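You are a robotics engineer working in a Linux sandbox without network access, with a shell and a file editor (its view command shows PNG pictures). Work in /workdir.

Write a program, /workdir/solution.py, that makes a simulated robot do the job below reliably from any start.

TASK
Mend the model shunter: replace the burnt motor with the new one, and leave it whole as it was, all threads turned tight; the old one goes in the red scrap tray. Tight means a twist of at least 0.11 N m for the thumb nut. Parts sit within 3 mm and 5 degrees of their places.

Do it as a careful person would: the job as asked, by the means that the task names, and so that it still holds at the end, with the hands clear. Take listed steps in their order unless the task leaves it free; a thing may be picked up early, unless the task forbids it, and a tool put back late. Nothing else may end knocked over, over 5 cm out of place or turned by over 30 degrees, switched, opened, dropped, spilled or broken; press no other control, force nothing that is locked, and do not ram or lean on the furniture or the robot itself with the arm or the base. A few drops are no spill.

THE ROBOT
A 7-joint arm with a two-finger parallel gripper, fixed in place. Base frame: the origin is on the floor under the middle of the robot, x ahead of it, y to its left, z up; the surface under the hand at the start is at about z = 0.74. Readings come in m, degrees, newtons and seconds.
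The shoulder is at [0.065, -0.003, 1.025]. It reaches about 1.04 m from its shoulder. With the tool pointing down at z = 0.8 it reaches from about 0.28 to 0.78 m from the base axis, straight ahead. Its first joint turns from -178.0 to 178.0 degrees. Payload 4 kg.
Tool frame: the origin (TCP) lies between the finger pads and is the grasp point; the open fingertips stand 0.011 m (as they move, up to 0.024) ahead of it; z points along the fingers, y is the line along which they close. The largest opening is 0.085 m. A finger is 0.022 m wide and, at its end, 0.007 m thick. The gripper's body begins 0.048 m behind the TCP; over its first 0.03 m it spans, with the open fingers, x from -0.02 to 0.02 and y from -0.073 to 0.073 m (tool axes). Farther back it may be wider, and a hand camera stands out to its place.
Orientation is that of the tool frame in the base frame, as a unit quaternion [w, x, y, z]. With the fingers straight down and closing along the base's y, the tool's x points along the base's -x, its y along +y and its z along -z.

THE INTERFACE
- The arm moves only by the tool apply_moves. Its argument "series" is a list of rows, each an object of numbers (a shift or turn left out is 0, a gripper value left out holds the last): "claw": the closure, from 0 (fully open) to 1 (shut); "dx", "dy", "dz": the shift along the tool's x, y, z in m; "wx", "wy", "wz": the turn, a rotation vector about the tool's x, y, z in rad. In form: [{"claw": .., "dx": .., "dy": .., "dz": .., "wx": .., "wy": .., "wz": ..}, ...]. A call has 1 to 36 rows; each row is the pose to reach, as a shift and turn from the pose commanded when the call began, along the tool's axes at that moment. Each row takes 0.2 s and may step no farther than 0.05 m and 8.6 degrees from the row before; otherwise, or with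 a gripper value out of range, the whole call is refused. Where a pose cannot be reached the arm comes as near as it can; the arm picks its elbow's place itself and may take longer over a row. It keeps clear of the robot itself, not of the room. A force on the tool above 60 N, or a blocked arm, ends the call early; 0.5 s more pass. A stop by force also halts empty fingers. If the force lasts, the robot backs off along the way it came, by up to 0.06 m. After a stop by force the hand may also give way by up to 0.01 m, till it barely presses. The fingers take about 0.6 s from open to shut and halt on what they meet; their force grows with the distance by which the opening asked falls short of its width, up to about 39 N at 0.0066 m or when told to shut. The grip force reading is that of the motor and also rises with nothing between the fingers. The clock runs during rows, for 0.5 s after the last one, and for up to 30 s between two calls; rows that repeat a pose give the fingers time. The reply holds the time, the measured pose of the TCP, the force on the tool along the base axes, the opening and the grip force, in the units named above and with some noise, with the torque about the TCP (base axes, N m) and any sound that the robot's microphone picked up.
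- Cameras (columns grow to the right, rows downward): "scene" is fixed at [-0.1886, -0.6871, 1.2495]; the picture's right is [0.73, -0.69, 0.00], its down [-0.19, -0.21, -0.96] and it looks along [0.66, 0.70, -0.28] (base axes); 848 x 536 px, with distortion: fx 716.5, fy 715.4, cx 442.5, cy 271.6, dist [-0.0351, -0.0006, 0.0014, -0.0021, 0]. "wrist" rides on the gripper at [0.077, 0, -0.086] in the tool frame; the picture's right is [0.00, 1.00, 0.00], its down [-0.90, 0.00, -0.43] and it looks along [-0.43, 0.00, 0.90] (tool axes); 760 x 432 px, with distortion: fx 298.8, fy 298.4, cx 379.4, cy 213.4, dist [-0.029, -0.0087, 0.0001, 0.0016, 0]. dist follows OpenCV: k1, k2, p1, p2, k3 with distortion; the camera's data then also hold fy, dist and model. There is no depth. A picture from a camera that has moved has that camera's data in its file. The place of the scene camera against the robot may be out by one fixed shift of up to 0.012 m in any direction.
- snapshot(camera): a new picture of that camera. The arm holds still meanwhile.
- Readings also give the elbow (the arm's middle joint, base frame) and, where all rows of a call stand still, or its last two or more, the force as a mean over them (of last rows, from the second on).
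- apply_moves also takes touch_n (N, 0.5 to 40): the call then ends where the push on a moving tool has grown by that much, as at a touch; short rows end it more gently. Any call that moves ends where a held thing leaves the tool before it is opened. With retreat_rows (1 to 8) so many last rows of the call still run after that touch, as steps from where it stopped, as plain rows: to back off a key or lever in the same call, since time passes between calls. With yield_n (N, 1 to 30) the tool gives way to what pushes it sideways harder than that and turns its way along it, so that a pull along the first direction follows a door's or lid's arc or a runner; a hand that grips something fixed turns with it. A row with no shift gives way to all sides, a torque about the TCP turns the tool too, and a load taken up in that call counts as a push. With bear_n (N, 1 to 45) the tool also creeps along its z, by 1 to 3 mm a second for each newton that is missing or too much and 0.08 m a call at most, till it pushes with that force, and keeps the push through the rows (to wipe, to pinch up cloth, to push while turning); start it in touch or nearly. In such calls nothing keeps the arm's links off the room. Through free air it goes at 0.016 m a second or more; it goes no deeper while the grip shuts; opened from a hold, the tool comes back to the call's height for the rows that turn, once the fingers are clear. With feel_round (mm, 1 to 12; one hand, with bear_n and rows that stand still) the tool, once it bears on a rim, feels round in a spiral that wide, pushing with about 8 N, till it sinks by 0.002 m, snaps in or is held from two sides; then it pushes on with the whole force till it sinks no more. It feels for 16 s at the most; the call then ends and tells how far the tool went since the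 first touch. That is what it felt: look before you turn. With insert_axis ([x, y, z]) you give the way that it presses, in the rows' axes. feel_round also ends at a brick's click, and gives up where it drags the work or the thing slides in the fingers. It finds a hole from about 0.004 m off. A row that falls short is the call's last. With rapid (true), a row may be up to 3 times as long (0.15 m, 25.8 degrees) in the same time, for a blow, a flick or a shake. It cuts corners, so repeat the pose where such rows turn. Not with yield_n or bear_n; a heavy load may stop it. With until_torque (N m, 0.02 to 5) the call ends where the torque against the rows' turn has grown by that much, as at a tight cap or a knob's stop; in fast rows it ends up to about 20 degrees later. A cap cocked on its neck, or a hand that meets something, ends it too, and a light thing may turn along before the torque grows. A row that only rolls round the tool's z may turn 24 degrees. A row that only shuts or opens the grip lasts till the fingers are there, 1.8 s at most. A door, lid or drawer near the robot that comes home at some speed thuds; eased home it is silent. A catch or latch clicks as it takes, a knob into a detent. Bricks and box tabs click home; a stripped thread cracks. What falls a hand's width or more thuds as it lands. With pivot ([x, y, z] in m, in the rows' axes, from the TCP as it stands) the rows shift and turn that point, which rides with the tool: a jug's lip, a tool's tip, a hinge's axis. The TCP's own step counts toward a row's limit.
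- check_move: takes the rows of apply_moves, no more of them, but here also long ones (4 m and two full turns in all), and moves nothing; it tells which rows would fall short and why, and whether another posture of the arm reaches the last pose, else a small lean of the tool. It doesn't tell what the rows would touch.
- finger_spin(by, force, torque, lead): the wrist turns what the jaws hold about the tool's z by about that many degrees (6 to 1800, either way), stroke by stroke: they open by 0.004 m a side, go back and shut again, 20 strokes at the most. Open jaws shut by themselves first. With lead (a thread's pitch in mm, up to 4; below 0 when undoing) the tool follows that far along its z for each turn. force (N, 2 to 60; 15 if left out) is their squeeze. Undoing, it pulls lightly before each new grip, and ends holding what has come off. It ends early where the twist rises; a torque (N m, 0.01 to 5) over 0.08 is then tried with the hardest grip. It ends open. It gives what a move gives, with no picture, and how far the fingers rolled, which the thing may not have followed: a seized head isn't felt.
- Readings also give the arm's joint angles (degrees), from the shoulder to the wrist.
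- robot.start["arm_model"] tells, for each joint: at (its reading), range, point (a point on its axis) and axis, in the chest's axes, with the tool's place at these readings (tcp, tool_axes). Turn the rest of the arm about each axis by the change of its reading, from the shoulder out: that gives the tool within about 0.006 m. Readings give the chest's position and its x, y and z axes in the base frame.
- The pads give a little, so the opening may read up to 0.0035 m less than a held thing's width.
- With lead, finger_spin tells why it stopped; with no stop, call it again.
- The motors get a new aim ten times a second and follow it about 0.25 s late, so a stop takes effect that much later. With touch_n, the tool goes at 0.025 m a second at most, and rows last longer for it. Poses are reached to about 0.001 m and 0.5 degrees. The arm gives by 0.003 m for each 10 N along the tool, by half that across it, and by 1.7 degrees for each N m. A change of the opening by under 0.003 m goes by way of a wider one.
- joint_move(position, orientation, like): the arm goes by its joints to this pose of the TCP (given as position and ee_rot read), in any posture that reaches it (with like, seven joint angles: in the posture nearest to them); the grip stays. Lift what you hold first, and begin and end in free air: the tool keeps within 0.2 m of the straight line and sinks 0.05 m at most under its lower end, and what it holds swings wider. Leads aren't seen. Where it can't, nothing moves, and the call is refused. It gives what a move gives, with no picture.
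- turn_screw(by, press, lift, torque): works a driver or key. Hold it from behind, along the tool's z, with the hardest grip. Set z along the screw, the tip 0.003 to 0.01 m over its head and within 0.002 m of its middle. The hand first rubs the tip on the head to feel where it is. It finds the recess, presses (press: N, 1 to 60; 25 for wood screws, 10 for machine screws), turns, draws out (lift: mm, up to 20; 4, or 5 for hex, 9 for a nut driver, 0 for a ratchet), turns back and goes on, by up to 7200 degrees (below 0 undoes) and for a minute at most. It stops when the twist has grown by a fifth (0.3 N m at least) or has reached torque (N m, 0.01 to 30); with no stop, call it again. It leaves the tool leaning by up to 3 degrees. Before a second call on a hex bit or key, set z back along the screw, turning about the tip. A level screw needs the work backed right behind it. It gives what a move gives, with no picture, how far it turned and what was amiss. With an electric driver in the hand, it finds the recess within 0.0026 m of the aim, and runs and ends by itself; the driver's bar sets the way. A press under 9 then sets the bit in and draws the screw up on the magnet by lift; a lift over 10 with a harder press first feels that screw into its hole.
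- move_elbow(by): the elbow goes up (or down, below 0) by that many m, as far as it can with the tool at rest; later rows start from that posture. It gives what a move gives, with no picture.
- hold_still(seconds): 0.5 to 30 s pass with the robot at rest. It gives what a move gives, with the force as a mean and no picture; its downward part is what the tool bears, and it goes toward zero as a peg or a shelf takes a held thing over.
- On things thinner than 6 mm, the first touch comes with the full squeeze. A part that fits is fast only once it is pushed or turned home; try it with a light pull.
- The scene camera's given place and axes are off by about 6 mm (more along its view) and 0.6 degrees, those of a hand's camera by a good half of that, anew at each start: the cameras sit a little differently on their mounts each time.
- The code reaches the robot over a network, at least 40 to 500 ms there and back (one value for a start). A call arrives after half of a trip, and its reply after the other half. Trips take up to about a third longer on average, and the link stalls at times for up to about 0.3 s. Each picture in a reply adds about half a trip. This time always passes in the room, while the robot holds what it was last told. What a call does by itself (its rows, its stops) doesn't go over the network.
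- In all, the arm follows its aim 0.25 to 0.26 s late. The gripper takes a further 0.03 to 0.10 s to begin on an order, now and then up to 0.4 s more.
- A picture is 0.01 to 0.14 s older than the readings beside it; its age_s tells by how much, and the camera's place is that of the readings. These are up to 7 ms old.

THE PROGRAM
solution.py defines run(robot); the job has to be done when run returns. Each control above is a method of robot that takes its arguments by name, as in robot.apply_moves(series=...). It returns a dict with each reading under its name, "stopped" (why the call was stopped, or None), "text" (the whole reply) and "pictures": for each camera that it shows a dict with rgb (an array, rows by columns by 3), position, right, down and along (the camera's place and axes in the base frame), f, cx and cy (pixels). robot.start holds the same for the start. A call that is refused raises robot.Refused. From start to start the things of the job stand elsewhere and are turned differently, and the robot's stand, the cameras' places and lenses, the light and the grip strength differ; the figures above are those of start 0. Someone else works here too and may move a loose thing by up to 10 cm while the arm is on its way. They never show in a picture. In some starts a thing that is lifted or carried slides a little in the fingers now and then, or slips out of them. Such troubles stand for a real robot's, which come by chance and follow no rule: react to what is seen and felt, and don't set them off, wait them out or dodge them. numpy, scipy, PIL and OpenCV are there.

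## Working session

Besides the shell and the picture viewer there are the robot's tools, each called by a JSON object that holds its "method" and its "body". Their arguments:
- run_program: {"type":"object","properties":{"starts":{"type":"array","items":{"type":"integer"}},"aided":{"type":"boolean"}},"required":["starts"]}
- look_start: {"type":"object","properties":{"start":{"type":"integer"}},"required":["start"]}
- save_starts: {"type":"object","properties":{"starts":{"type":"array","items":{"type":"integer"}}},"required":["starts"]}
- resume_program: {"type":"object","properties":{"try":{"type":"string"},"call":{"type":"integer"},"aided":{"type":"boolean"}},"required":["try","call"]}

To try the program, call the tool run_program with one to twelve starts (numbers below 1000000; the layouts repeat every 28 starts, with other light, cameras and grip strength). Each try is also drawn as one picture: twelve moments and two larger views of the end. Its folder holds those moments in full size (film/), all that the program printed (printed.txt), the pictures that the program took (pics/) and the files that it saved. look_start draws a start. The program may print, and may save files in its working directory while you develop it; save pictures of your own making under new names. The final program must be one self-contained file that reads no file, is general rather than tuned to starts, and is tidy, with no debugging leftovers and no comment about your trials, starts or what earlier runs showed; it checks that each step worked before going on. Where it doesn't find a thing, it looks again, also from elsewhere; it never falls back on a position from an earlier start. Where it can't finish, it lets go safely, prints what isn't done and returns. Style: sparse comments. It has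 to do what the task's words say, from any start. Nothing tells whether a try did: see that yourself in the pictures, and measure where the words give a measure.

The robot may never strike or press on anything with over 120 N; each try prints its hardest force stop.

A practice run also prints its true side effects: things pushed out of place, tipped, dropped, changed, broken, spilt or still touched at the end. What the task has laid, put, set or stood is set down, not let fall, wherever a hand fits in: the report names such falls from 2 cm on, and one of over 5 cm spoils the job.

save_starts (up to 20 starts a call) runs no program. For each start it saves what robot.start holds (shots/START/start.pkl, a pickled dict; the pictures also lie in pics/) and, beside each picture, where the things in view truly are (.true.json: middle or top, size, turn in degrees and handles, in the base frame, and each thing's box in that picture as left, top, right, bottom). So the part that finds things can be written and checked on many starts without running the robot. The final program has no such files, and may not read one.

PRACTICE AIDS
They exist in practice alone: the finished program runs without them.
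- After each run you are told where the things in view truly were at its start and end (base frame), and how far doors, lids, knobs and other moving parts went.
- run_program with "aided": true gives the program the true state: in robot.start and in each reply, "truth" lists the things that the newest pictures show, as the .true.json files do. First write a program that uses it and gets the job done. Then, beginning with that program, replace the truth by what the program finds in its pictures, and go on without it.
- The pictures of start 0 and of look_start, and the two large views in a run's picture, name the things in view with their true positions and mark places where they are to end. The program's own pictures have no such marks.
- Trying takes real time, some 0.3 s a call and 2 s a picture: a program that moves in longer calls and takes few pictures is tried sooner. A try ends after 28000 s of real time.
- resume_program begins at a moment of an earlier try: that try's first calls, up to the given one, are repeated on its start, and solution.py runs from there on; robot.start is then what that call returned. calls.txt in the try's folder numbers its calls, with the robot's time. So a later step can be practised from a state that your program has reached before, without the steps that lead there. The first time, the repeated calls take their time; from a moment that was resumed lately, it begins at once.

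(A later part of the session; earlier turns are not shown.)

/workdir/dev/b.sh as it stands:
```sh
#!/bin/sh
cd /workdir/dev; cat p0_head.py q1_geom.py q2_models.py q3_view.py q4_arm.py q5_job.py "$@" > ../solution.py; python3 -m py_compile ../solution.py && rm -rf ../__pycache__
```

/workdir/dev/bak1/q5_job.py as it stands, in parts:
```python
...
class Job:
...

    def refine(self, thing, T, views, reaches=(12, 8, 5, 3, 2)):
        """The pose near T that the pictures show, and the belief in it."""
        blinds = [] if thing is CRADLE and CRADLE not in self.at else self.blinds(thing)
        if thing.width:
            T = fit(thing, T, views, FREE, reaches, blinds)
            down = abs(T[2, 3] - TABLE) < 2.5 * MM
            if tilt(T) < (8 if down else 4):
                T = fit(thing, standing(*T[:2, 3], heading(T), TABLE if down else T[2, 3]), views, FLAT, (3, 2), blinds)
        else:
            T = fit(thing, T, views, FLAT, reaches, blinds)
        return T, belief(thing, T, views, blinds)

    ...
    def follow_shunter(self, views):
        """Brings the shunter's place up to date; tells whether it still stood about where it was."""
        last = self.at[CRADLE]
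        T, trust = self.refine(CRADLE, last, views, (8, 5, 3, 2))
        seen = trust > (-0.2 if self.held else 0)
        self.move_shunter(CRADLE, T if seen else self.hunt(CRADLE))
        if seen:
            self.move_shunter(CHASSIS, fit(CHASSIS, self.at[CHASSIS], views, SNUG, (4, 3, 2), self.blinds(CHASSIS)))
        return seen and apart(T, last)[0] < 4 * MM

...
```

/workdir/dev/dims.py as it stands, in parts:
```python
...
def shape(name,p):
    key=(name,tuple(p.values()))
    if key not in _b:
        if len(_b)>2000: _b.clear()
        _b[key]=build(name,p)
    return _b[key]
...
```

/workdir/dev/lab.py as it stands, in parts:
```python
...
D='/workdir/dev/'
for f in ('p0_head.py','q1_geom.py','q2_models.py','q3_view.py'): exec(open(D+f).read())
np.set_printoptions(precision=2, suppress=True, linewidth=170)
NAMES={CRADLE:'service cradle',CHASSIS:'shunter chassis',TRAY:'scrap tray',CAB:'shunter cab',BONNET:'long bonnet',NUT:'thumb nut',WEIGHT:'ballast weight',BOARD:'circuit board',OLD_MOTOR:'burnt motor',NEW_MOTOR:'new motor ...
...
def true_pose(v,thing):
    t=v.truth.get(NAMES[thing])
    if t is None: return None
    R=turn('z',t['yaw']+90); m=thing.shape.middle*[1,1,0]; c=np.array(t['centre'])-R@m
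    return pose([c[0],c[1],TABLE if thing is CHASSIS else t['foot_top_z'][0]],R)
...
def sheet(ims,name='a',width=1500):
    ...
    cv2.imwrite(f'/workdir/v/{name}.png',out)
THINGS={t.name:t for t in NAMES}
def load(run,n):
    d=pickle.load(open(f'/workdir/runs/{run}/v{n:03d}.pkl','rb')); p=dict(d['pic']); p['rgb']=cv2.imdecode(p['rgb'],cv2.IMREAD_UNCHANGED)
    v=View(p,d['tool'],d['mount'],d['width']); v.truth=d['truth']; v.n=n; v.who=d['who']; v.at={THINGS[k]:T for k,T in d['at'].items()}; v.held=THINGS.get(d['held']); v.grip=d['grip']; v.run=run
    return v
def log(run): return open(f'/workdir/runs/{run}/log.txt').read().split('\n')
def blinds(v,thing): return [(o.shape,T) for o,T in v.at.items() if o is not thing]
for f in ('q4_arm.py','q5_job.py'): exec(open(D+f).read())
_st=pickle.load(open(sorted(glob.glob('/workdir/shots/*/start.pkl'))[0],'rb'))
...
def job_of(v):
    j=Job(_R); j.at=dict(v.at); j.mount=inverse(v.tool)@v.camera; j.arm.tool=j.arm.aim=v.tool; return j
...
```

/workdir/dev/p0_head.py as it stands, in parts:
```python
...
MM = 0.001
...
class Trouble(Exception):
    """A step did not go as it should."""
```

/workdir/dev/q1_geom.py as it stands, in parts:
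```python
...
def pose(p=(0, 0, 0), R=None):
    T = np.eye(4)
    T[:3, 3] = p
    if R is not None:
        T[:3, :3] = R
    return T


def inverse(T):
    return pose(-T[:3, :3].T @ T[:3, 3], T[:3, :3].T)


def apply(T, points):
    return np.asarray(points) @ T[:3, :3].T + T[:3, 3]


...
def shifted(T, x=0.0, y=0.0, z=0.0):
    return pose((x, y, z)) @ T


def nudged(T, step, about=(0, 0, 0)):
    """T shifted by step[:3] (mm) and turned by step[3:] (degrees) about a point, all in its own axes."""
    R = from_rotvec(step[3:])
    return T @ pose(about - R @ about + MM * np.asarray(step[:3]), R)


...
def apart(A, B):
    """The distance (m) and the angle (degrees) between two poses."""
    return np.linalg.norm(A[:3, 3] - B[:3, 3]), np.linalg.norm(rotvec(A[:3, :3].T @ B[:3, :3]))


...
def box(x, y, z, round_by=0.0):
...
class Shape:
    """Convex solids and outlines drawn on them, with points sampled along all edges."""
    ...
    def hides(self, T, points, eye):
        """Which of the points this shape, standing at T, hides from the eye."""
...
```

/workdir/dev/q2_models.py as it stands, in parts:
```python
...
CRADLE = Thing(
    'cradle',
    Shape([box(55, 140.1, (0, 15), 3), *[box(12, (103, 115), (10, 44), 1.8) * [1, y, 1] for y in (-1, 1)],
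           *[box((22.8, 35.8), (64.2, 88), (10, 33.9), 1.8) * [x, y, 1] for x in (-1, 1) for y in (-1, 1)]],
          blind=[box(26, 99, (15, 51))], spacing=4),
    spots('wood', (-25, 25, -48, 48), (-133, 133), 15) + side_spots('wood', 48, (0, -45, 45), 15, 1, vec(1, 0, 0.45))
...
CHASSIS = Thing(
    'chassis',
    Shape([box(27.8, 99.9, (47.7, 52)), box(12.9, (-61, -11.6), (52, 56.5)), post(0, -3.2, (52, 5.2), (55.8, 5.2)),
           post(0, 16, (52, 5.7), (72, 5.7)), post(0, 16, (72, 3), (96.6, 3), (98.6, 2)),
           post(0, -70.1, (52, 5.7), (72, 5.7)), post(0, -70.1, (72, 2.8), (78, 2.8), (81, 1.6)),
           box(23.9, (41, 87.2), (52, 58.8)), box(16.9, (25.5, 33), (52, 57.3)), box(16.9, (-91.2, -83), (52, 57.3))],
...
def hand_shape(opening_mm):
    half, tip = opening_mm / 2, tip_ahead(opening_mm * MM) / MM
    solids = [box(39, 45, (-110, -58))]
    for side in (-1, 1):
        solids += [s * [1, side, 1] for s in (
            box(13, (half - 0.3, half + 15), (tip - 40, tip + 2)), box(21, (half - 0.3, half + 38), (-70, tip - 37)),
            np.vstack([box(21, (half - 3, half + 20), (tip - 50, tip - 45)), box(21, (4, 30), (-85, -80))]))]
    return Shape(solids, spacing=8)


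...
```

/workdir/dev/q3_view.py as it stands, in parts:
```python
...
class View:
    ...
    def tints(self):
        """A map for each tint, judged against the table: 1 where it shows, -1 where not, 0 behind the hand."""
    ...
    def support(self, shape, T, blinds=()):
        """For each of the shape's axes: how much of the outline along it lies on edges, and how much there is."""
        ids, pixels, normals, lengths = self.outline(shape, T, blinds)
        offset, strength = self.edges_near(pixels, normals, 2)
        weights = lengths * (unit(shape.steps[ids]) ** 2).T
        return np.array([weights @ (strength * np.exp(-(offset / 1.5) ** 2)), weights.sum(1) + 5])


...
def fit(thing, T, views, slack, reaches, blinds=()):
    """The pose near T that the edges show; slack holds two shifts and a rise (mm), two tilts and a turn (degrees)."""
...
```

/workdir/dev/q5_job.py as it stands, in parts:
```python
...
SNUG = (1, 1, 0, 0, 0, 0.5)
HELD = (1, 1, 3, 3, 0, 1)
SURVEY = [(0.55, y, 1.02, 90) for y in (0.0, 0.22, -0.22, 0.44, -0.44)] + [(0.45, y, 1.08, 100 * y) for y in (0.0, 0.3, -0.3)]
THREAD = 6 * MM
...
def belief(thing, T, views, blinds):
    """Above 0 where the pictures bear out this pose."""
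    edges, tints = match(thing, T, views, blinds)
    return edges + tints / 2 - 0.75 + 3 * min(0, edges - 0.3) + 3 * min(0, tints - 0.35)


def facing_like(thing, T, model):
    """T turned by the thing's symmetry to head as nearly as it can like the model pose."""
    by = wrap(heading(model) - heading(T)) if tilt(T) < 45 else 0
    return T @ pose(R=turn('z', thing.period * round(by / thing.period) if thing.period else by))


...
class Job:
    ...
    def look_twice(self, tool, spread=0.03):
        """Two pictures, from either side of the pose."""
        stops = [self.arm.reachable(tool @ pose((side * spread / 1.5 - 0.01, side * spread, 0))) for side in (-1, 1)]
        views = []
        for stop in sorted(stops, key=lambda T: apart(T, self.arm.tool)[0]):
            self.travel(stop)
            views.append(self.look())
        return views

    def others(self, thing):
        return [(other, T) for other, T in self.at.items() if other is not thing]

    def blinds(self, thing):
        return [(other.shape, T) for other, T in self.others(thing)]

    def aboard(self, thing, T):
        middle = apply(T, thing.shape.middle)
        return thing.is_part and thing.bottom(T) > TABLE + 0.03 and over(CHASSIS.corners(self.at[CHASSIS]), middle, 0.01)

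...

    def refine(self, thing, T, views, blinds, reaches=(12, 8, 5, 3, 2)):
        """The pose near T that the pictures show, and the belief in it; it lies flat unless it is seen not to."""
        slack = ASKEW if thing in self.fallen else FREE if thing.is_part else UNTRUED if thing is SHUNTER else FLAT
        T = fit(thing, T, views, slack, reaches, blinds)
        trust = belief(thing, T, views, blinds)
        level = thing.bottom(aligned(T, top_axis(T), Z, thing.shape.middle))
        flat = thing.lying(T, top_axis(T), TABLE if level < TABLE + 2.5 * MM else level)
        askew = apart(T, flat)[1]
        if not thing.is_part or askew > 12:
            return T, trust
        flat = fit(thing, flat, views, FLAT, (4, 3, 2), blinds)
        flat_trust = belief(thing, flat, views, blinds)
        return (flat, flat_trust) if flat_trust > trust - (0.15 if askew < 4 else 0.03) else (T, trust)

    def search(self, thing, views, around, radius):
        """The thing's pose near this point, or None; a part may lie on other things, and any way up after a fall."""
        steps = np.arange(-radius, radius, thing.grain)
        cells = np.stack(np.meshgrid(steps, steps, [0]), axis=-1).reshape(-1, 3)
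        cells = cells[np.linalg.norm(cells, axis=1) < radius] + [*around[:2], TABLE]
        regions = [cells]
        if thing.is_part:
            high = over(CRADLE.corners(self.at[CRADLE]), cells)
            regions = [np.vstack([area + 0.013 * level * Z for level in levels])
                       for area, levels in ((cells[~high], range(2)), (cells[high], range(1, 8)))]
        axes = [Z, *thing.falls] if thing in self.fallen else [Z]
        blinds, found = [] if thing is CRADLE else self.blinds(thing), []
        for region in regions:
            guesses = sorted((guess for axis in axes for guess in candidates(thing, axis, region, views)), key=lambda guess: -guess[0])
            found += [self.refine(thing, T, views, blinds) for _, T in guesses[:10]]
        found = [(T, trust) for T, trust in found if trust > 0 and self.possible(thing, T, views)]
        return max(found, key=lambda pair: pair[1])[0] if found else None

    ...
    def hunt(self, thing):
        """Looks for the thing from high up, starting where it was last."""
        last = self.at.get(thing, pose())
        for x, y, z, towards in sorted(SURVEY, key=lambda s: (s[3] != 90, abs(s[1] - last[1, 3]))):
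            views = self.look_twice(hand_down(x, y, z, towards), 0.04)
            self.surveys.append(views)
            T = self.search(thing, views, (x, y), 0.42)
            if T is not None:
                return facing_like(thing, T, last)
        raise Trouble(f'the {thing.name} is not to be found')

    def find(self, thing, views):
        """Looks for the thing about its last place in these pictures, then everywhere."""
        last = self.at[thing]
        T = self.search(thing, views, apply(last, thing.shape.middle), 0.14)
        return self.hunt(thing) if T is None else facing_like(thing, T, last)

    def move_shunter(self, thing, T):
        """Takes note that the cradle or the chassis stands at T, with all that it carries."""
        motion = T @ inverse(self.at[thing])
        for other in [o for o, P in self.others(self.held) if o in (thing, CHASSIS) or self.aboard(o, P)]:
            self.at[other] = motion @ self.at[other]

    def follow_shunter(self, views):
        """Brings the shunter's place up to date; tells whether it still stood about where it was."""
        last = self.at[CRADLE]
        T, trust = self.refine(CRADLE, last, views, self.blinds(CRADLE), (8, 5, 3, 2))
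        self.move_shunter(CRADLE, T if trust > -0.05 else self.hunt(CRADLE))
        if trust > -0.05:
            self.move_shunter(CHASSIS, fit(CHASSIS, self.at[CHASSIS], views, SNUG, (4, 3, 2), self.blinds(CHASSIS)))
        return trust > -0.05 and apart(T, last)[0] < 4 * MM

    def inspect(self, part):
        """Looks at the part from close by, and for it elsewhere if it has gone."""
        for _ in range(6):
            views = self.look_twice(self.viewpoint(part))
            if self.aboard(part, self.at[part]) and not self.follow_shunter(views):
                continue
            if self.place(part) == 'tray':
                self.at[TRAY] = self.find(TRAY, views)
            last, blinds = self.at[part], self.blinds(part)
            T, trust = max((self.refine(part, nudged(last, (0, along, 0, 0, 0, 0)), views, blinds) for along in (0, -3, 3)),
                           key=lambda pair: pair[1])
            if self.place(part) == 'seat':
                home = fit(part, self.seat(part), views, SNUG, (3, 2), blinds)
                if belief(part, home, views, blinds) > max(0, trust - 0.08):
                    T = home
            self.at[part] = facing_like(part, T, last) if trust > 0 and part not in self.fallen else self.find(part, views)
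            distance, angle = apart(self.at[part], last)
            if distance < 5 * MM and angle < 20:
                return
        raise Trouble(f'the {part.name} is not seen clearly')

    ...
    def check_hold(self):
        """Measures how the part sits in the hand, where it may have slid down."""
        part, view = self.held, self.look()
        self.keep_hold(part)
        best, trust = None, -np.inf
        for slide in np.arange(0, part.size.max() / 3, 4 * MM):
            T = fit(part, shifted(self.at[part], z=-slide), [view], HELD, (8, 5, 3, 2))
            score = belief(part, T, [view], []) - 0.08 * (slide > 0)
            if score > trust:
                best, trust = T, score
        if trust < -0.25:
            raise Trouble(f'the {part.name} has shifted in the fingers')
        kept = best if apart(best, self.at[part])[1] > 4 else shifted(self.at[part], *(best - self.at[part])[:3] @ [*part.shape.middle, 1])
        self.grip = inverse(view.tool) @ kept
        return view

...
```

View /workdir/v/a.png

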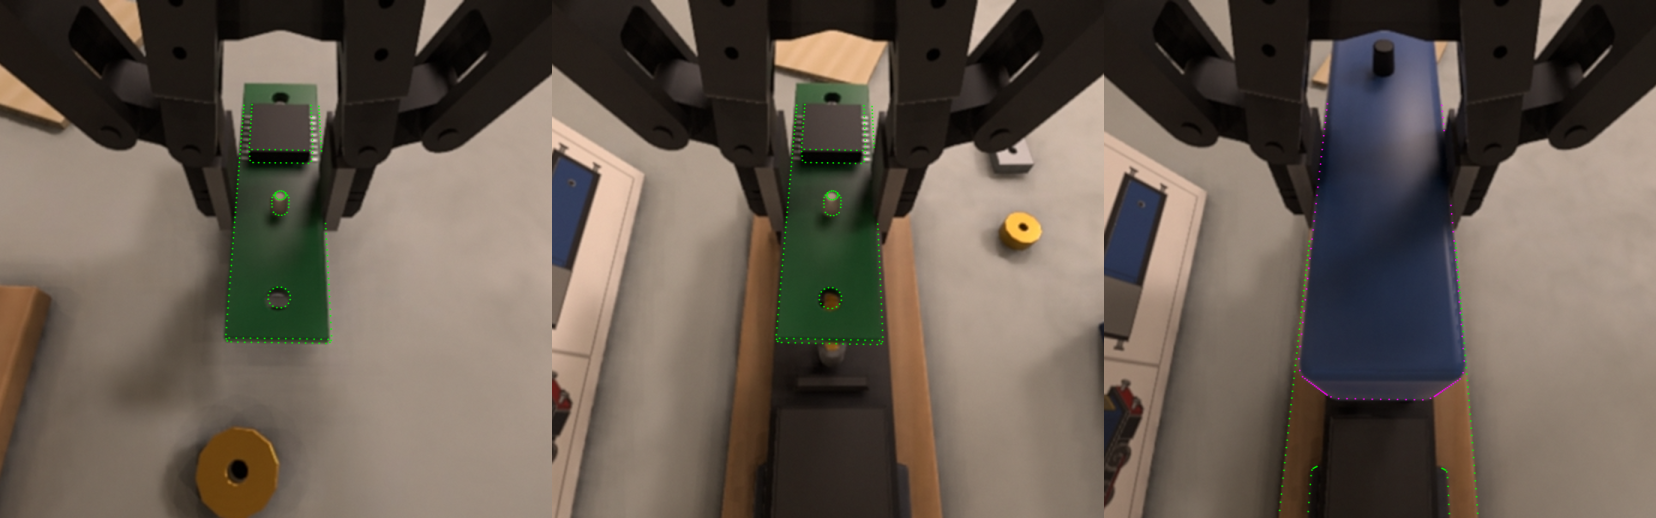

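```bash
cd /workdir/dev; grep -o "j3=[-0-9]*" ../runs/018_start0/log.txt | cut -d= -f2 | sort -n | sed -n '1p;$p'; grep -E "LOOK" ../runs/018_start0/log.txt | grep -E "check_hold<take|reach_for" | awk '{printf "%s ",$4}'; cat > t11.py <<'E'
exec(open('lab.py').read())
r='018_start0'
ims=[]
for n in map(int,sys.argv[1:]):
    v=load(r,n)
    im=(v.rgb/255).clip(0,1)**0.55*255
    m=(v.tints[0]==0).astype(np.uint8)
    e=cv2.morphologyEx(m,cv2.MORPH_GRADIENT,np.ones((2,2)))>0
    im[e]=(0,255,0)
    ims.append(im[130:,110:650,::-1].astype(np.uint8)[::-1,::-1].copy()); print(n,v.who,v.held and v.held.name)
sheet(ims,width=1700)
E
python3 t11.py 71 70 65 84 99 3
```

```text
-71
73
21 22 27 28 33 34 39 40 45 46 51 52 59 60 63 64 70 71 75 76 82 83 89 90 96 97 113 114 71 check_hold<take<bring circuit board
70 reach_for<take<bring None
65 check_hold<install<bring new motor
84 check_hold<install<bring ballast weight
99 look_twice<hunt<follow_shunter bonnetTraceback (most recent call last):
  File "/workdir/dev/t11.py", line 5, in <module>
    v=load(r,n)
  File "<string>", line 41, in load
KeyError: 'shunter'
```

View /workdir/v/a.png

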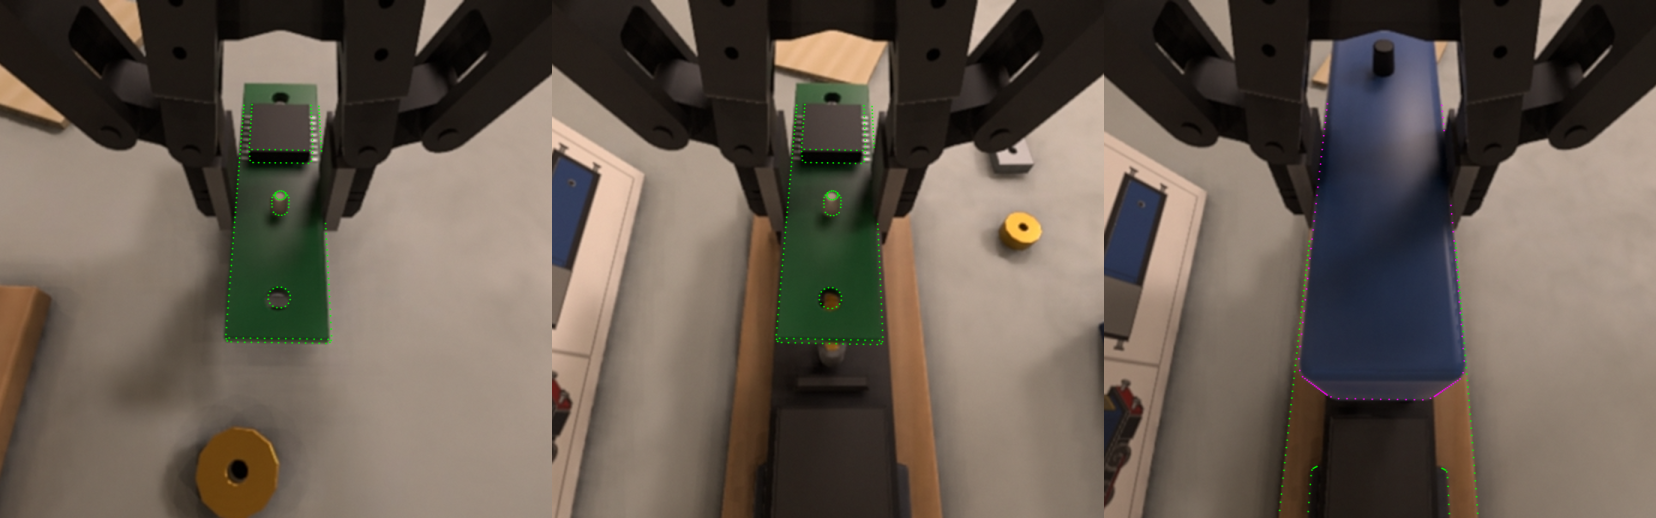

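```bash
cd /workdir/dev; sed -i 's/^THINGS={t.name:t for t in NAMES}/THINGS={t.name:t for t in [*NAMES,SHUNTER]}/' lab.py; python3 t11.py 71 70 65 90 99 3
```

```text
71 check_hold<take<bring circuit board
70 reach_for<take<bring None
65 check_hold<install<bring new motor
90 check_hold<take<bring thumb nut
99 look_twice<hunt<follow_shunter bonnet
3 calibrate<mend<run None
```

View /workdir/v/a.png

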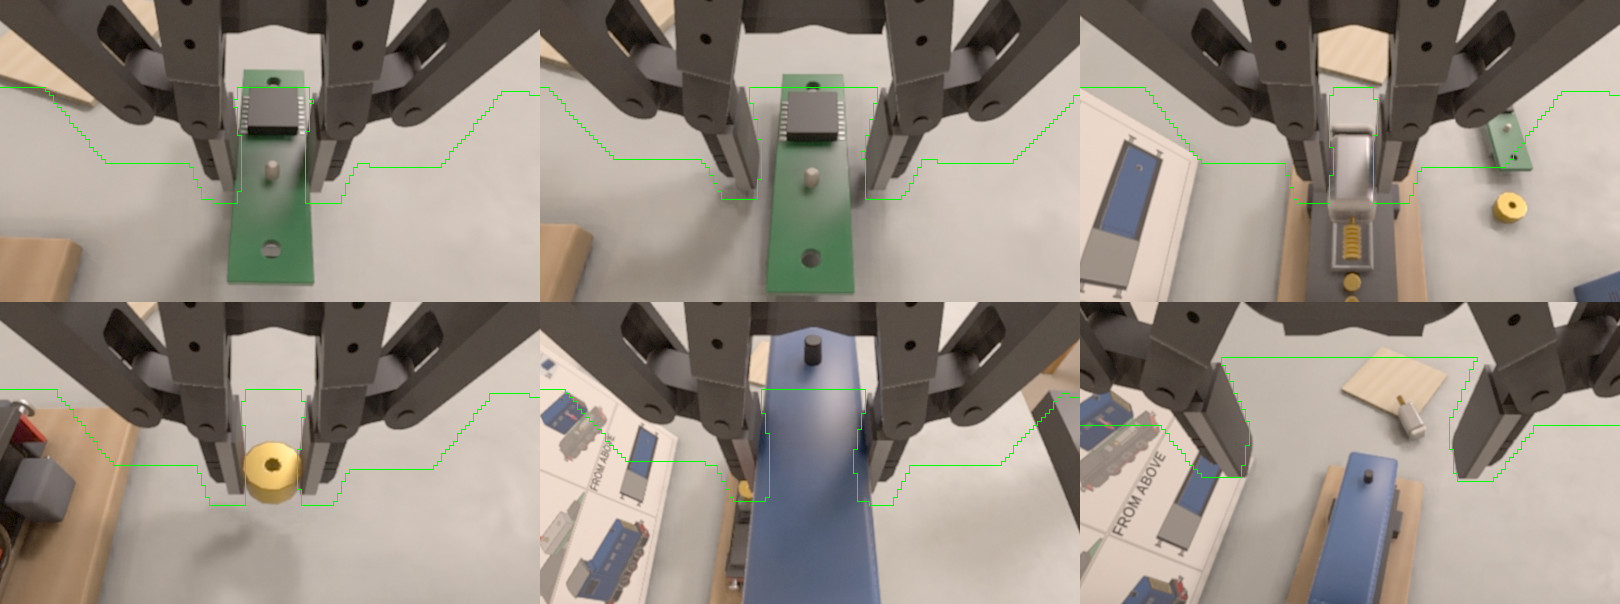

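```bash
cd /workdir/dev; cat > t12.py <<'E'
exec(open('lab.py').read())
for n in (71,3):
    v=load('018_start0',n); print(v.tool[:3,3], inverse(v.tool)@v.camera, v.focal, v.centre)
    m=v.tints[0]==0; print('first masked row in the centre',np.flatnonzero(m[5:,380])[0]+5)
    for k,s in enumerate(v.hand.solids):
        sh=Shape([s]); rows=np.arange(200,432); rays=np.column_stack([0*rows,(rows-v.centre[1])/v.focal[1],0*rows+1]); h=sh.hides(v.tool,apply(v.camera,.5*rays),v.eye); print(k,rows[h][:1])
E
python3 t12.py
```

```text
[ 0.51 -0.04  0.79] [[ 0.01 -0.9  -0.43  0.08]
 [ 1.    0.01  0.01  0.  ]
 [-0.   -0.43  0.9  -0.09]
 [ 0.    0.    0.    1.  ]] [298.8 298.4] [379.4 213.4]
first masked row in the centre 344
0 [346]
1 []
2 []
3 []
4 []
5 []
6 []
[0.66 0.11 0.94] [[ 0.   -0.9  -0.43  0.08]
 [ 1.    0.   -0.   -0.  ]
 [ 0.   -0.43  0.9  -0.09]
 [ 0.    0.    0.    1.  ]] [298.8 298.4] [379.4 213.4]
first masked row in the centre 376
0 [380]
1 []
2 []
3 []
4 []
5 []
6 []
```

```bash
cd /workdir/dev; grep -h "CAL" ../runs/01[378]*/log.txt | cut -c1-75; sed -i 's/    solids = \[box(39, 45, (-110, -58))\]/    solids = [box(21, 45, (-110, -47)), box(39, 45, (-110, -66))]/' q2_models.py; cat > t11.py <<'E'
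exec(open('lab.py').read())
ims=[]
for r in sorted(glob.glob('/workdir/runs/01[378]*'))[:12]:
    r=os.path.basename(r)
    ns=[int(l.split()[3]) for l in log(r) if ' LOOK ' in l and 'check_hold' in l]
    if len(ns)<3: continue
    v=load(r,ns[min(len(ns)-1,4)])
    im=(v.rgb/255).clip(0,1)**0.55*255
    m=(v.tints[0]==0).astype(np.uint8)
    e=cv2.morphologyEx(m,cv2.MORPH_GRADIENT,np.ones((2,2)))>0
    im[e]=(0,255,0)
    ims.append(im[200:,250:510,::-1].astype(np.uint8)[::-1,::-1].copy())
sheet(ims,width=1600)
E
python3 t11.py
```

```text
  65.0 #43 CAL True [ 76.37   1.01 -90.36] [-20.1  -20.14  88.07] chassis [
  85.3 #40 CAL True [ 78.1   -4.16 -83.17] [-20.19 -20.18  88.45] chassis [
  75.5 #40 CAL True [ 80.66  -2.95 -88.71] [-20.13 -20.08  88.29] chassis [
  69.0 #37 CAL True [ 76.18  -3.88 -85.16] [-20.06 -19.82  88.36] chassis [
  58.2 #37 CAL True [ 76.27   0.55 -82.95] [-20.31 -20.23  88.05] chassis [
  87.3 #43 CAL True [ 77.31   0.49 -88.4 ] [-20.41 -20.45  87.88] chassis [
  67.2 #43 CAL True [ 76.3    0.23 -84.18] [-19.76 -19.94  88.53] chassis [
  90.3 #55 CAL True [ 76.48   0.12 -90.26] [-20.29 -19.97  87.65] chassis [
  58.6 #34 CAL True [ 76.47  -3.17 -87.73] [-19.96 -20.31  88.3 ] chassis [
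  66.3 #43 CAL True [ 74.15   3.31 -74.97] [-20.45 -20.05  88.09] chassis [
  60.2 #36 CAL True [ 76.63   0.23 -90.18] [-20.29 -20.04  87.72] chassis [
```

View /workdir/v/a.png

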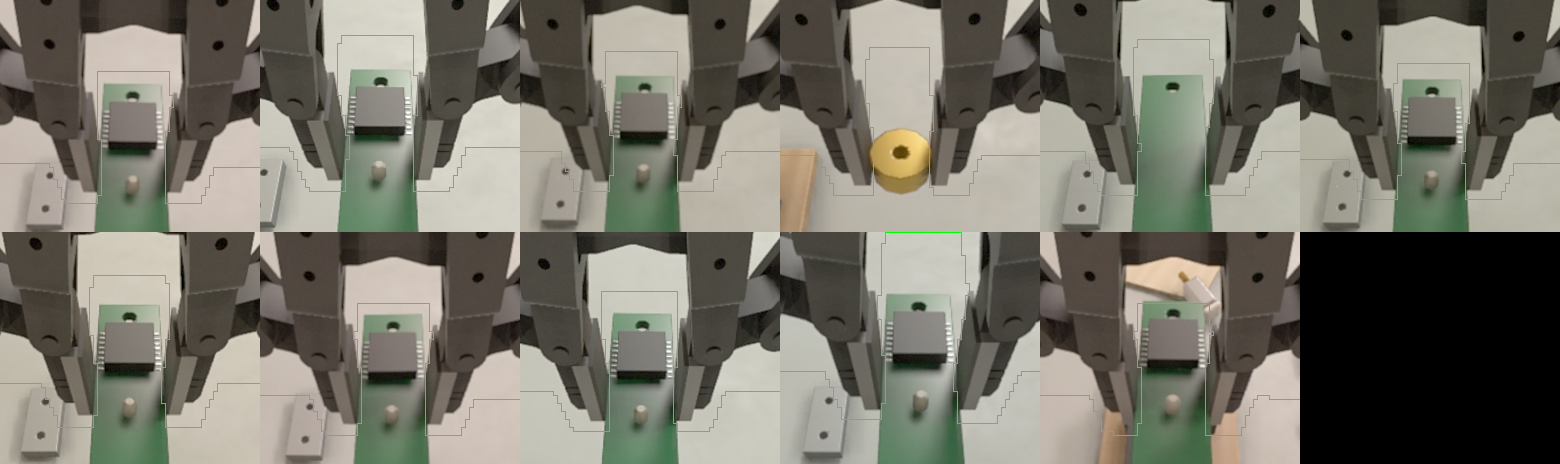

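```bash
cd /workdir/dev; python3 - <<'E'
def sub(f,a,b):
    s=open(f).read(); assert s.count(a)==1,(f,a,s.count(a)); open(f,'w').write(s.replace(a,b))
sub('q2_models.py',"box(21, 45, (-110, -47)), box(39, 45, (-110, -66))","box(20, 45, (-110, -52)), box(39, 45, (-110, -68))")
sub('q3_view.py',"weights @ (strength * np.exp(-(offset / 1.5) ** 2)), weights.sum(1) + 5]","weights @ (strength * np.exp(-(offset / 1.5) ** 2)) + 2.5, weights.sum(1) + 5]")
s=open('q5_job.py').read()
a=s.index("        best, trust = None, -np.inf\n"); b=s.index("        return view\n\n    # ------------------------------------------------------------ putting")
s=s[:a]+'''        fits = []
        for slide, (slack, doubt) in itertools.product(np.arange(0, part.size.max() / 3, 4 * MM), ((HELD, 0), (SWIVELLED, 0.15))):
            T = fit(part, shifted(self.at[part], z=-slide), [view], slack, (8, 5, 3, 2))
            fits.append((T, belief(part, T, [view], []) - doubt - 0.08 * (slide > 0)))
        T, trust = max(fits, key=lambda pair: pair[1])
        if trust < -0.25:
            raise Trouble(f'the {part.name} has shifted in the fingers')
        self.at[part], self.grip = T, inverse(view.tool) @ T
'''+s[b:]
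s=s.replace("HELD = (1, 1, 3, 3, 0, 1)\n","HELD = (0.7, 0.7, 3, 0, 0, 0)\nSWIVELLED = (2, 2, 3, 10, 3, 1)\n")
open('q5_job.py','w').write(s)
sub('q5_job.py','''    def blinds(self, thing):
        return [(other.shape, T) for other, T in self.others(thing)]
''','''    def carried(self, base, T):
        """The poses of all that the cradle or the chassis carries, were it to stand at T."""
        motion = T @ inverse(self.at[base])
        return {thing: motion @ P for thing, P in self.others(self.held) if thing in (base, CHASSIS) or self.aboard(thing, P)}

    def blinds(self, thing, T=None):
        """What may hide the thing, standing at T."""
        moved = self.carried(CRADLE, T) if thing is CRADLE and T is not None else {}
        return [(other.shape, moved.get(other, P)) for other, P in self.others(thing)]
''')
s=open('q5_job.py').read()
a=s.index("    def move_shunter("); b=s.index("    def follow_shunter(")
s=s[:a]+s[b:]
s=s.replace("self.move_shunter(CRADLE, T if trust > -0.05 else self.hunt(CRADLE))","self.at.update(self.carried(CRADLE, T if trust > -0.05 else self.hunt(CRADLE)))")
s=s.replace("self.move_shunter(CHASSIS, fit(CHASSIS, self.at[CHASSIS], views, SNUG, (4, 3, 2), self.blinds(CHASSIS)))","self.at.update(self.carried(CHASSIS, fit(CHASSIS, self.at[CHASSIS], views, SNUG, (4, 3, 2), self.blinds(CHASSIS))))")
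s=s.replace("self.refine(CRADLE, last, views, self.blinds(CRADLE), (8, 5, 3, 2))","self.refine(CRADLE, last, views, (8, 5, 3, 2))")
s=s.replace("def refine(self, thing, T, views, blinds, reaches","def refine(self, thing, T, views, reaches")
s=s.replace("        T = fit(thing, T, views, slack, reaches, blinds)\n        trust","        blinds = self.blinds(thing, T)\n        T = fit(thing, T, views, slack, reaches, blinds)\n        trust")
s=s.replace("        blinds, found = [] if thing is CRADLE else self.blinds(thing), []\n","        last, found = self.at.get(thing, pose()), []\n")
s=s.replace("found += [self.refine(thing, T, views, blinds) for _, T in guesses[:10]]","found += [self.refine(thing, facing_like(thing, T, last), views) for _, T in guesses[:10]]")
s=s.replace("                return facing_like(thing, T, last)\n        raise","                return T\n        raise")
s=s.replace('''        last = self.at[thing]
        T = self.search(thing, views, apply(last, thing.shape.middle), 0.14)
        return self.hunt(thing) if T is None else facing_like(thing, T, last)''','''        T = self.search(thing, views, apply(self.at[thing], thing.shape.middle), 0.14)
        return self.hunt(thing) if T is None else T''')
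s=s.replace("self.refine(part, nudged(last, (0, along, 0, 0, 0, 0)), views, blinds)","self.refine(part, nudged(last, (0, along, 0, 0, 0, 0)), views)")
open('q5_job.py','w').write(s)
E
cat > t13.py <<'E'
exec(open('lab.py').read())
import collections
res=collections.defaultdict(list)
for r in sorted(glob.glob('/workdir/runs/01[378]*')+glob.glob('/workdir/runs/0[2-9]*')*(len(sys.argv)>1)):
    r=os.path.basename(r)
    ns=[int(l.split()[3]) for l in log(r) if ' LOOK ' in l and 'check_hold' in l]
    for n in ns:
        v=load(r,n); th=v.held
        if th is None or NAMES[th] not in v.truth: continue
        j=job_of(v); j.held=th; j.look=lambda: v; j.keep_hold=lambda p:None
        tp=true_pose(v,th); j.at[th]=v.tool@v.grip; e0=(j.at[th]-tp)[:3,3]/MM; T0=j.at[th]
        if v.truth[NAMES[th]].get('tilt',0)>2: continue
        try: j.check_hold()
        except Trouble as e: print(r,n,e); continue
        e=(j.at[th]-tp)[:3,3]/MM; res[th.name].append([*e0,*e])
        if np.abs(e[:2]).max()>1.4 or abs(e[2])>2 or apart(T0,j.at[th])[1]>0.01: print(r,n,th.name,e0,e,round(apart(T0,j.at[th])[1],1))
for k,a in res.items(): print(k,len(a),'mean',np.mean(a,0),'sd',np.std(a,0))
E
time python3 t13.py
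```

```text
cab 26 mean [-0.04 -0.05  0.    0.12 -0.28 -0.52] sd [0.39 0.45 0.8  0.4  0.26 0.4 ]
bonnet 18 mean [-0.08  0.16  0.03  0.06  0.19  0.04] sd [0.3  0.48 0.92 0.3  0.36 0.38]
thumb nut 45 mean [-0.09  0.03 -0.21 -0.   -0.18 -0.06] sd [0.3  0.41 0.5  0.35 0.34 0.56]
ballast weight 20 mean [-0.05 -0.17  0.24  0.03 -0.4  -0.51] sd [0.36 0.33 1.05 0.38 0.35 0.5 ]
circuit board 21 mean [ 0.13 -0.28 -0.2   0.24 -0.12 -0.28] sd [0.33 0.51 0.62 0.3  0.52 0.43]
new motor 12 mean [-0.09  0.22  0.07  0.03  0.26 -0.01] sd [0.32 0.44 0.81 0.33 0.44 0.54]
burnt motor 2 mean [-0.08  0.61  0.3  -0.03  0.24  0.34] sd [0.22 0.15 0.5  0.4  0.25 0.02]
real	1m24.339s
user	1m34.177s
sys	0m4.821s
```

```bash
cd /workdir/dev; ./b.sh dbg.py
```

```text
(no output)
```

{"method": "run_program", "body": {"starts": [3,6,19,26,2,12,15,21], "aided": true}}

```text
start 3: the program ran to its end; ended at 1337 s after 677 calls; force stops 0; side effects: none; picture: runs/019_start3/film.png
truly, at the start (base frame, m): new motor middle [0.68, -0.102, 0.75], turned -10.0 degrees; long bonnet middle [0.705, 0.051, 0.824], turned -90.0 degrees; shunter cab middle [0.705, 0.141, 0.829], turned -90.0 degrees; red scrap tray top [0.79, 0.397, 0.744], turned -110.0 degrees
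truly, at the end (base frame, m): long bonnet middle [0.705, 0.051, 0.824], turned -90.0 degrees; shunter cab middle [0.706, 0.141, 0.829], turned -90.0 degrees; burnt motor middle [0.783, 0.392, 0.754], turned -151.0 degrees; red scrap tray top [0.79, 0.397, 0.744], turned -110.0 degrees; shunter chassis middle [0.706, 0.081, 0.798], turned -90.0 degrees; service cradle middle [0.705, 0.08, 0.762], turned -90.0 degrees; spares board middle [0.737, -0.205, 0.743], turned -72.0 degrees
The shunter is mended.
188 heard pop
650 HUNTED scrap tray [792.2, 396.9, 740.0] h-19.7 t0.0 ERR [2.2, -0.1, 0.0] 0.3 truetilt 0
1182 TIGHTEN True -0.51 [-0.04, -0.07, -0.06]
1314 heard snap
time 1337.0 real 1068 looks 106

start 6: the program ran to its end; ended at 1584 s after 914 calls; force stops 0; side effects: none; picture: runs/019_start6/film.png
truly, at the start (base frame, m): new motor middle [0.734, -0.251, 0.753], turned 87.0 degrees; long bonnet middle [0.705, 0.051, 0.824], turned -90.0 degrees; shunter cab middle [0.705, 0.141, 0.829], turned -90.0 degrees; red scrap tray top [0.707, 0.321, 0.744], turned -100.0 degrees
truly, at the end (base frame, m): long bonnet middle [0.706, 0.051, 0.824], turned -90.0 degrees; shunter cab middle [0.511, 0.355, 0.777], turned -87.0 degrees; burnt motor middle [0.697, 0.317, 0.754], turned -153.0 degrees; red scrap tray top [0.707, 0.321, 0.744], turned -100.0 degrees; scrap tray middle [0.707, 0.321, 0.752], turned -100.0 degrees; shunter chassis middle [0.705, 0.08, 0.798], turned -90.0 degrees; service cradle middle [0.705, 0.08, 0.762], turned -90.0 degrees
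Stopped: the cab did not get to the seat (the cab has moved). Not done: cab to the seat
150 heard pop
375 TROUBLE in park the arm was stopped: stopped in row 13: the held thing left the tool; the commanded pose is now the measured one
423 TROUBLE in draw_out the ballast weight slipped out
1212 TIGHTEN True -0.08 [0.02, -0.02, -0.12]
1324 TROUBLE in reach_for the cab has moved
1343 TROUBLE in reach_for the cab has moved
1363 TROUBLE in reach_for the cab has moved
1382 TROUBLE in reach_for the cab has moved
1402 TROUBLE in reach_for the cab has moved
1422 TROUBLE in reach_for the cab has moved
1441 TROUBLE in reach_for the cab has moved
1460 TROUBLE in reach_for the cab has moved
1480 TROUBLE in reach_for the cab has moved
1499 TROUBLE in reach_for the cab has moved
time 1583.5 real 2153 looks 156

start 19: the program crashed; ended at 2601 s after 588 calls; force stops 0; side effects: none; picture: runs/019_start19/film.png
truly, at the start (base frame, m): new motor middle [0.705, -0.312, 0.753], turned 123.0 degrees; long bonnet middle [0.705, 0.001, 0.824], turned -90.0 degrees; shunter cab middle [0.705, 0.091, 0.829], turned -90.0 degrees; red scrap tray top [0.755, 0.346, 0.744], turned -98.0 degrees
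truly, at the end (base frame, m): new motor middle [0.705, -0.312, 0.753], turned 123.0 degrees; long bonnet middle [0.705, 0.001, 0.824], turned -90.0 degrees; shunter cab middle [0.769, 0.217, 0.768], turned -146.0 degrees; red scrap tray top [0.755, 0.346, 0.744], turned -98.0 degrees; shunter chassis middle [0.705, 0.03, 0.798], turned -90.0 degrees; service cradle middle [0.705, 0.03, 0.762], turned -90.0 degrees; scrap tray middle [0.755, 0.346, 0.752], turned -98.0 degrees
161 heard pop
236 heard thud, thud
318 HUNTED cab [665.2, -84.5, 756.4] h180.0 t0.0 ERR [-107.4, -304.0, 17.4] -124.0 truetilt 89
446 HUNTED cab [697.0, -84.6, 753.0] h179.9 t0.0 ERR [-75.7, -304.1, 14.0] -124.1 truetilt 89
552 HUNTED cab [669.1, -82.9, 740.0] h0.1 t0.0 ERR [-103.6, -302.4, 1.0] 56.1 truetilt 89
892 TROUBLE in hunt the cab is not to be found
1000 HUNTED cab [665.3, -84.7, 756.6] h179.7 t0.0 ERR [-107.3, -304.1, 17.6] -124.3 truetilt 89
1119 HUNTED cab [697.2, -83.4, 752.6] h-0.2 t0.0 ERR [-75.4, -302.8, 13.6] 55.8 truetilt 89
1219 HUNTED cab [665.8, -84.3, 754.7] h-180.0 t0.0 ERR [-106.9, -303.7, 15.7] -124.0 truetilt 89
1573 TROUBLE in hunt the cab is not to be found
1699 HUNTED cab [698.2, -84.4, 751.4] h179.3 t0.0 ERR [-74.4, -303.8, 12.4] -124.7 truetilt 89
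2068 TROUBLE in hunt the cab is not to be found
2402 TROUBLE in hunt the cab is not to be found
2468 HUNTED cab [676.6, -87.0, 745.8] h89.8 t6.7 ERR [-96.1, -306.5, 6.8] 145.8 truetilt 89
time 2600.9 real 4079 looks 152
dev time limit

start 26: the program ran to its end; ended at 1151 s after 672 calls; force stops 0; side effects: none; picture: runs/019_start26/film.png
truly, at the start (base frame, m): new motor middle [0.761, -0.28, 0.756], turned -32.0 degrees; long bonnet middle [0.705, -0.049, 0.824], turned -90.0 degrees; shunter cab middle [0.705, 0.041, 0.829], turned -90.0 degrees; red scrap tray top [0.708, 0.308, 0.744], turned -73.0 degrees; shunter chassis middle [0.705, -0.02, 0.798], turned -90.0 degrees; service cradle middle [0.705, -0.02, 0.762], turned -90.0 degrees
truly, at the end (base frame, m): long bonnet middle [0.705, -0.048, 0.824], turned -90.0 degrees; shunter cab middle [0.705, 0.041, 0.829], turned -90.0 degrees; burnt motor middle [0.703, 0.305, 0.754], turned -154.0 degrees; red scrap tray top [0.708, 0.308, 0.744], turned -73.0 degrees; shunter chassis middle [0.705, -0.02, 0.798], turned -90.0 degrees; service cradle middle [0.705, -0.02, 0.762], turned -90.0 degrees
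The shunter is mended.
124 heard pop
914 TIGHTEN True -0.5 [0.02, 0.02, -0.09]
1001 TROUBLE in install the bonnet does not go in
1135 heard snap
time 1151.0 real 1066 looks 105

start 2: the program ran to its end; ended at 1112 s after 655 calls; force stops 0; side effects: none; picture: runs/019_start2/film.png
truly, at the start (base frame, m): new motor middle [0.752, -0.065, 0.75], turned -80.0 degrees; long bonnet middle [0.655, 0.001, 0.824], turned -90.0 degrees; shunter cab middle [0.655, 0.091, 0.829], turned -90.0 degrees; red scrap tray top [0.673, 0.318, 0.744], turned -54.0 degrees
truly, at the end (base frame, m): long bonnet middle [0.655, 0.001, 0.824], turned -90.0 degrees; shunter cab middle [0.656, 0.091, 0.829], turned -89.0 degrees; burnt motor middle [0.665, 0.314, 0.754], turned -152.0 degrees; red scrap tray top [0.673, 0.318, 0.744], turned -54.0 degrees; shunter chassis middle [0.656, 0.03, 0.798], turned -90.0 degrees; service cradle middle [0.655, 0.03, 0.762], turned -90.0 degrees; spares board middle [0.685, -0.268, 0.743], turned -107.0 degrees; shunter leaflet middle [0.897, 0.051, 0.873], turned -89.0 degrees
The shunter is mended.
170 heard pop
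582 TROUBLE in reach_for the new motor has moved
978 TIGHTEN True -0.06 [0.02, 0.0, -0.15]
1092 heard snap
time 1111.6 real 957 looks 107

start 12: the program crashed; ended at 2605 s after 996 calls; force stops 0; side effects: none; picture: runs/019_start12/film.png
truly, at the start (base frame, m): new motor middle [0.561, -0.023, 0.75], turned -62.0 degrees; long bonnet middle [0.655, 0.001, 0.824], turned -90.0 degrees; shunter cab middle [0.655, 0.091, 0.829], turned -90.0 degrees; red scrap tray top [0.646, 0.324, 0.744], turned -55.0 degrees; spares board middle [0.683, -0.29, 0.743], turned -86.0 degrees; shunter chassis middle [0.655, 0.03, 0.798], turned -90.0 degrees; service cradle middle [0.655, 0.03, 0.762], turned -90.0 degrees
truly, at the end (base frame, m): long bonnet middle [0.656, 0.001, 0.824], turned -90.0 degrees; shunter cab middle [0.656, 0.09, 0.829], turned -90.0 degrees; burnt motor middle [0.641, 0.322, 0.754], turned -151.0 degrees; shunter chassis middle [0.656, 0.03, 0.798], turned -90.0 degrees; service cradle middle [0.655, 0.03, 0.762], turned -90.0 degrees; shunter leaflet middle [0.898, 0.013, 0.873], turned -84.0 degrees; spares board middle [0.683, -0.29, 0.743], turned -86.0 degrees; scrap tray middle [0.646, 0.324, 0.752], turned -55.0 degrees
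164 heard pop
1042 TIGHTEN True -0.07 [-0.04, 0.0, -0.15]
1101 HUNTED bonnet [436.4, 22.0, 740.0] h3.5 t0.0 ERR [0.4, -1.8, -0.0] 0.5 truetilt 0
1329 HUNTED cradle [658.8, 26.2, 740.0] h0.8 t0.0
1385 HUNTED cradle [677.7, 28.0, 740.0] h0.2 t0.0 ERR [22.7, -2.0, -0.0] 0.2 truetilt 0
1566 HUNTED cradle [659.2, 26.2, 740.0] h0.8 t0.0
1755 HUNTED cradle [659.2, 26.1, 740.0] h0.6 t0.0
1755 TROUBLE in install the shunter is not seen clearly
2023 HUNTED cradle [659.3, 26.1, 740.0] h0.9 t0.0
2215 HUNTED cradle [659.2, 25.8, 740.0] h0.8 t0.0
2403 HUNTED cradle [659.0, 26.7, 740.0] h0.8 t0.0
2403 TROUBLE in install the shunter is not seen clearly
2582 heard snap
time 2605.2 real 2450 looks 204
dev time limit

start 15: the program ran to its end; ended at 1099 s after 524 calls; force stops 0; side effects: none; picture: runs/019_start15/film.png
truly, at the start (base frame, m): new motor middle [0.75, -0.359, 0.75], turned -149.0 degrees; long bonnet middle [0.655, 0.001, 0.824], turned -90.0 degrees; shunter cab middle [0.655, 0.091, 0.829], turned -90.0 degrees; red scrap tray top [0.695, 0.309, 0.744], turned -56.0 degrees; shunter chassis middle [0.655, 0.03, 0.798], turned -90.0 degrees; service cradle middle [0.655, 0.03, 0.762], turned -90.0 degrees; spares board middle [0.673, -0.217, 0.743], turned -114.0 degrees
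truly, at the end (base frame, m): new motor middle [0.75, -0.359, 0.75], turned -149.0 degrees; circuit board middle [0.656, 0.005, 0.818], turned -90.0 degrees; ballast weight middle [0.656, 0.03, 0.823], turned -90.0 degrees; long bonnet middle [0.45, 0.1, 0.772], turned -90.0 degrees; thumb nut middle [0.621, 0.025, 0.76], turned -81.0 degrees; shunter cab middle [0.49, 0.267, 0.777], turned -90.0 degrees; burnt motor middle [0.656, 0.003, 0.802], turned -90.0 degrees; red scrap tray top [0.695, 0.309, 0.744], turned -56.0 degrees; shunter chassis middle [0.656, 0.03, 0.798], turned -90.0 degrees; service cradle middle [0.655, 0.03, 0.762], turned -90.0 degrees; shunter leaflet middle [0.896, -0.002, 0.873], turned -93.0 degrees; spares board middle [0.673, -0.217, 0.743], turned -114.0 degrees; scrap tray middle [0.695, 0.309, 0.752], turned -56.0 degrees
Stopped: the thumb nut did not get to the table (the arm fell short). Not done: thumb nut to the table, ballast weight to the table, circuit board to the table, burnt motor to the tray, new motor to the seat, circuit board to the seat, ballast weight to the seat, thumb nut to the seat, bonnet to the seat, cab to the seat
142 heard pop
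367 TROUBLE in park the arm was stopped: stopped in row 12: the held thing left the tool; the commanded pose is now the measured one
412 HUNTED thumb nut [619.7, 24.9, 754.2] h0.4 t0.0 ERR [-1.3, -0.1, 0.2] -0.0 truetilt 0
429 TROUBLE in reach_for the fingers met something at the thumb nut
455 HUNTED thumb nut [618.8, 25.2, 756.3] h0.4 t0.0 ERR [-2.2, 0.2, 2.3] -0.0 truetilt 0
467 TROUBLE in reach_for the arm fell short
494 HUNTED thumb nut [618.7, 27.8, 767.1] h0.4 t0.0 ERR [-2.3, 2.8, 13.1] -0.0 truetilt 0
525 HUNTED thumb nut [619.2, 25.7, 754.8] h0.4 t0.0 ERR [-1.8, 0.7, 0.8] -0.0 truetilt 0
556 HUNTED thumb nut [619.0, 25.6, 757.1] h0.4 t0.0 ERR [-2.0, 0.6, 3.1] -0.0 truetilt 0
570 TROUBLE in reach_for the arm fell short
596 HUNTED thumb nut [621.9, 26.8, 754.7] h0.4 t0.0 ERR [0.9, 1.8, 0.7] -0.0 truetilt 0
609 TROUBLE in reach_for the arm fell short
636 HUNTED thumb nut [619.2, 27.3, 763.4] h0.4 t0.0 ERR [-1.8, 2.3, 9.4] -0.0 truetilt 0
667 HUNTED thumb nut [621.8, 26.8, 755.0] h0.4 t0.0 ERR [0.8, 1.8, 1.0] -0.0 truetilt 0
time 1099.0 real 1148 looks 109

start 21: the program ran to its end; ended at 1124 s after 686 calls; force stops 0; side effects: none; picture: runs/019_start21/film.png
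truly, at the start (base frame, m): new motor middle [0.759, -0.135, 0.757], turned 56.0 degrees; long bonnet middle [0.705, 0.051, 0.824], turned -90.0 degrees; shunter cab middle [0.705, 0.141, 0.829], turned -90.0 degrees; red scrap tray top [0.747, 0.393, 0.744], turned -83.0 degrees
truly, at the end (base frame, m): long bonnet middle [0.705, 0.051, 0.824], turned -90.0 degrees; shunter cab middle [0.705, 0.141, 0.829], turned -90.0 degrees; burnt motor middle [0.741, 0.388, 0.754], turned -150.0 degrees; shunter chassis middle [0.705, 0.08, 0.798], turned -90.0 degrees; service cradle middle [0.705, 0.08, 0.762], turned -90.0 degrees; spares board middle [0.751, -0.185, 0.743], turned -94.0 degrees
The shunter is mended.
151 heard pop
891 TIGHTEN True -0.06 [0.0, 0.03, -0.12]
976 TROUBLE in install the bonnet does not go in
1105 heard snap
time 1123.6 real 1092 looks 107
```

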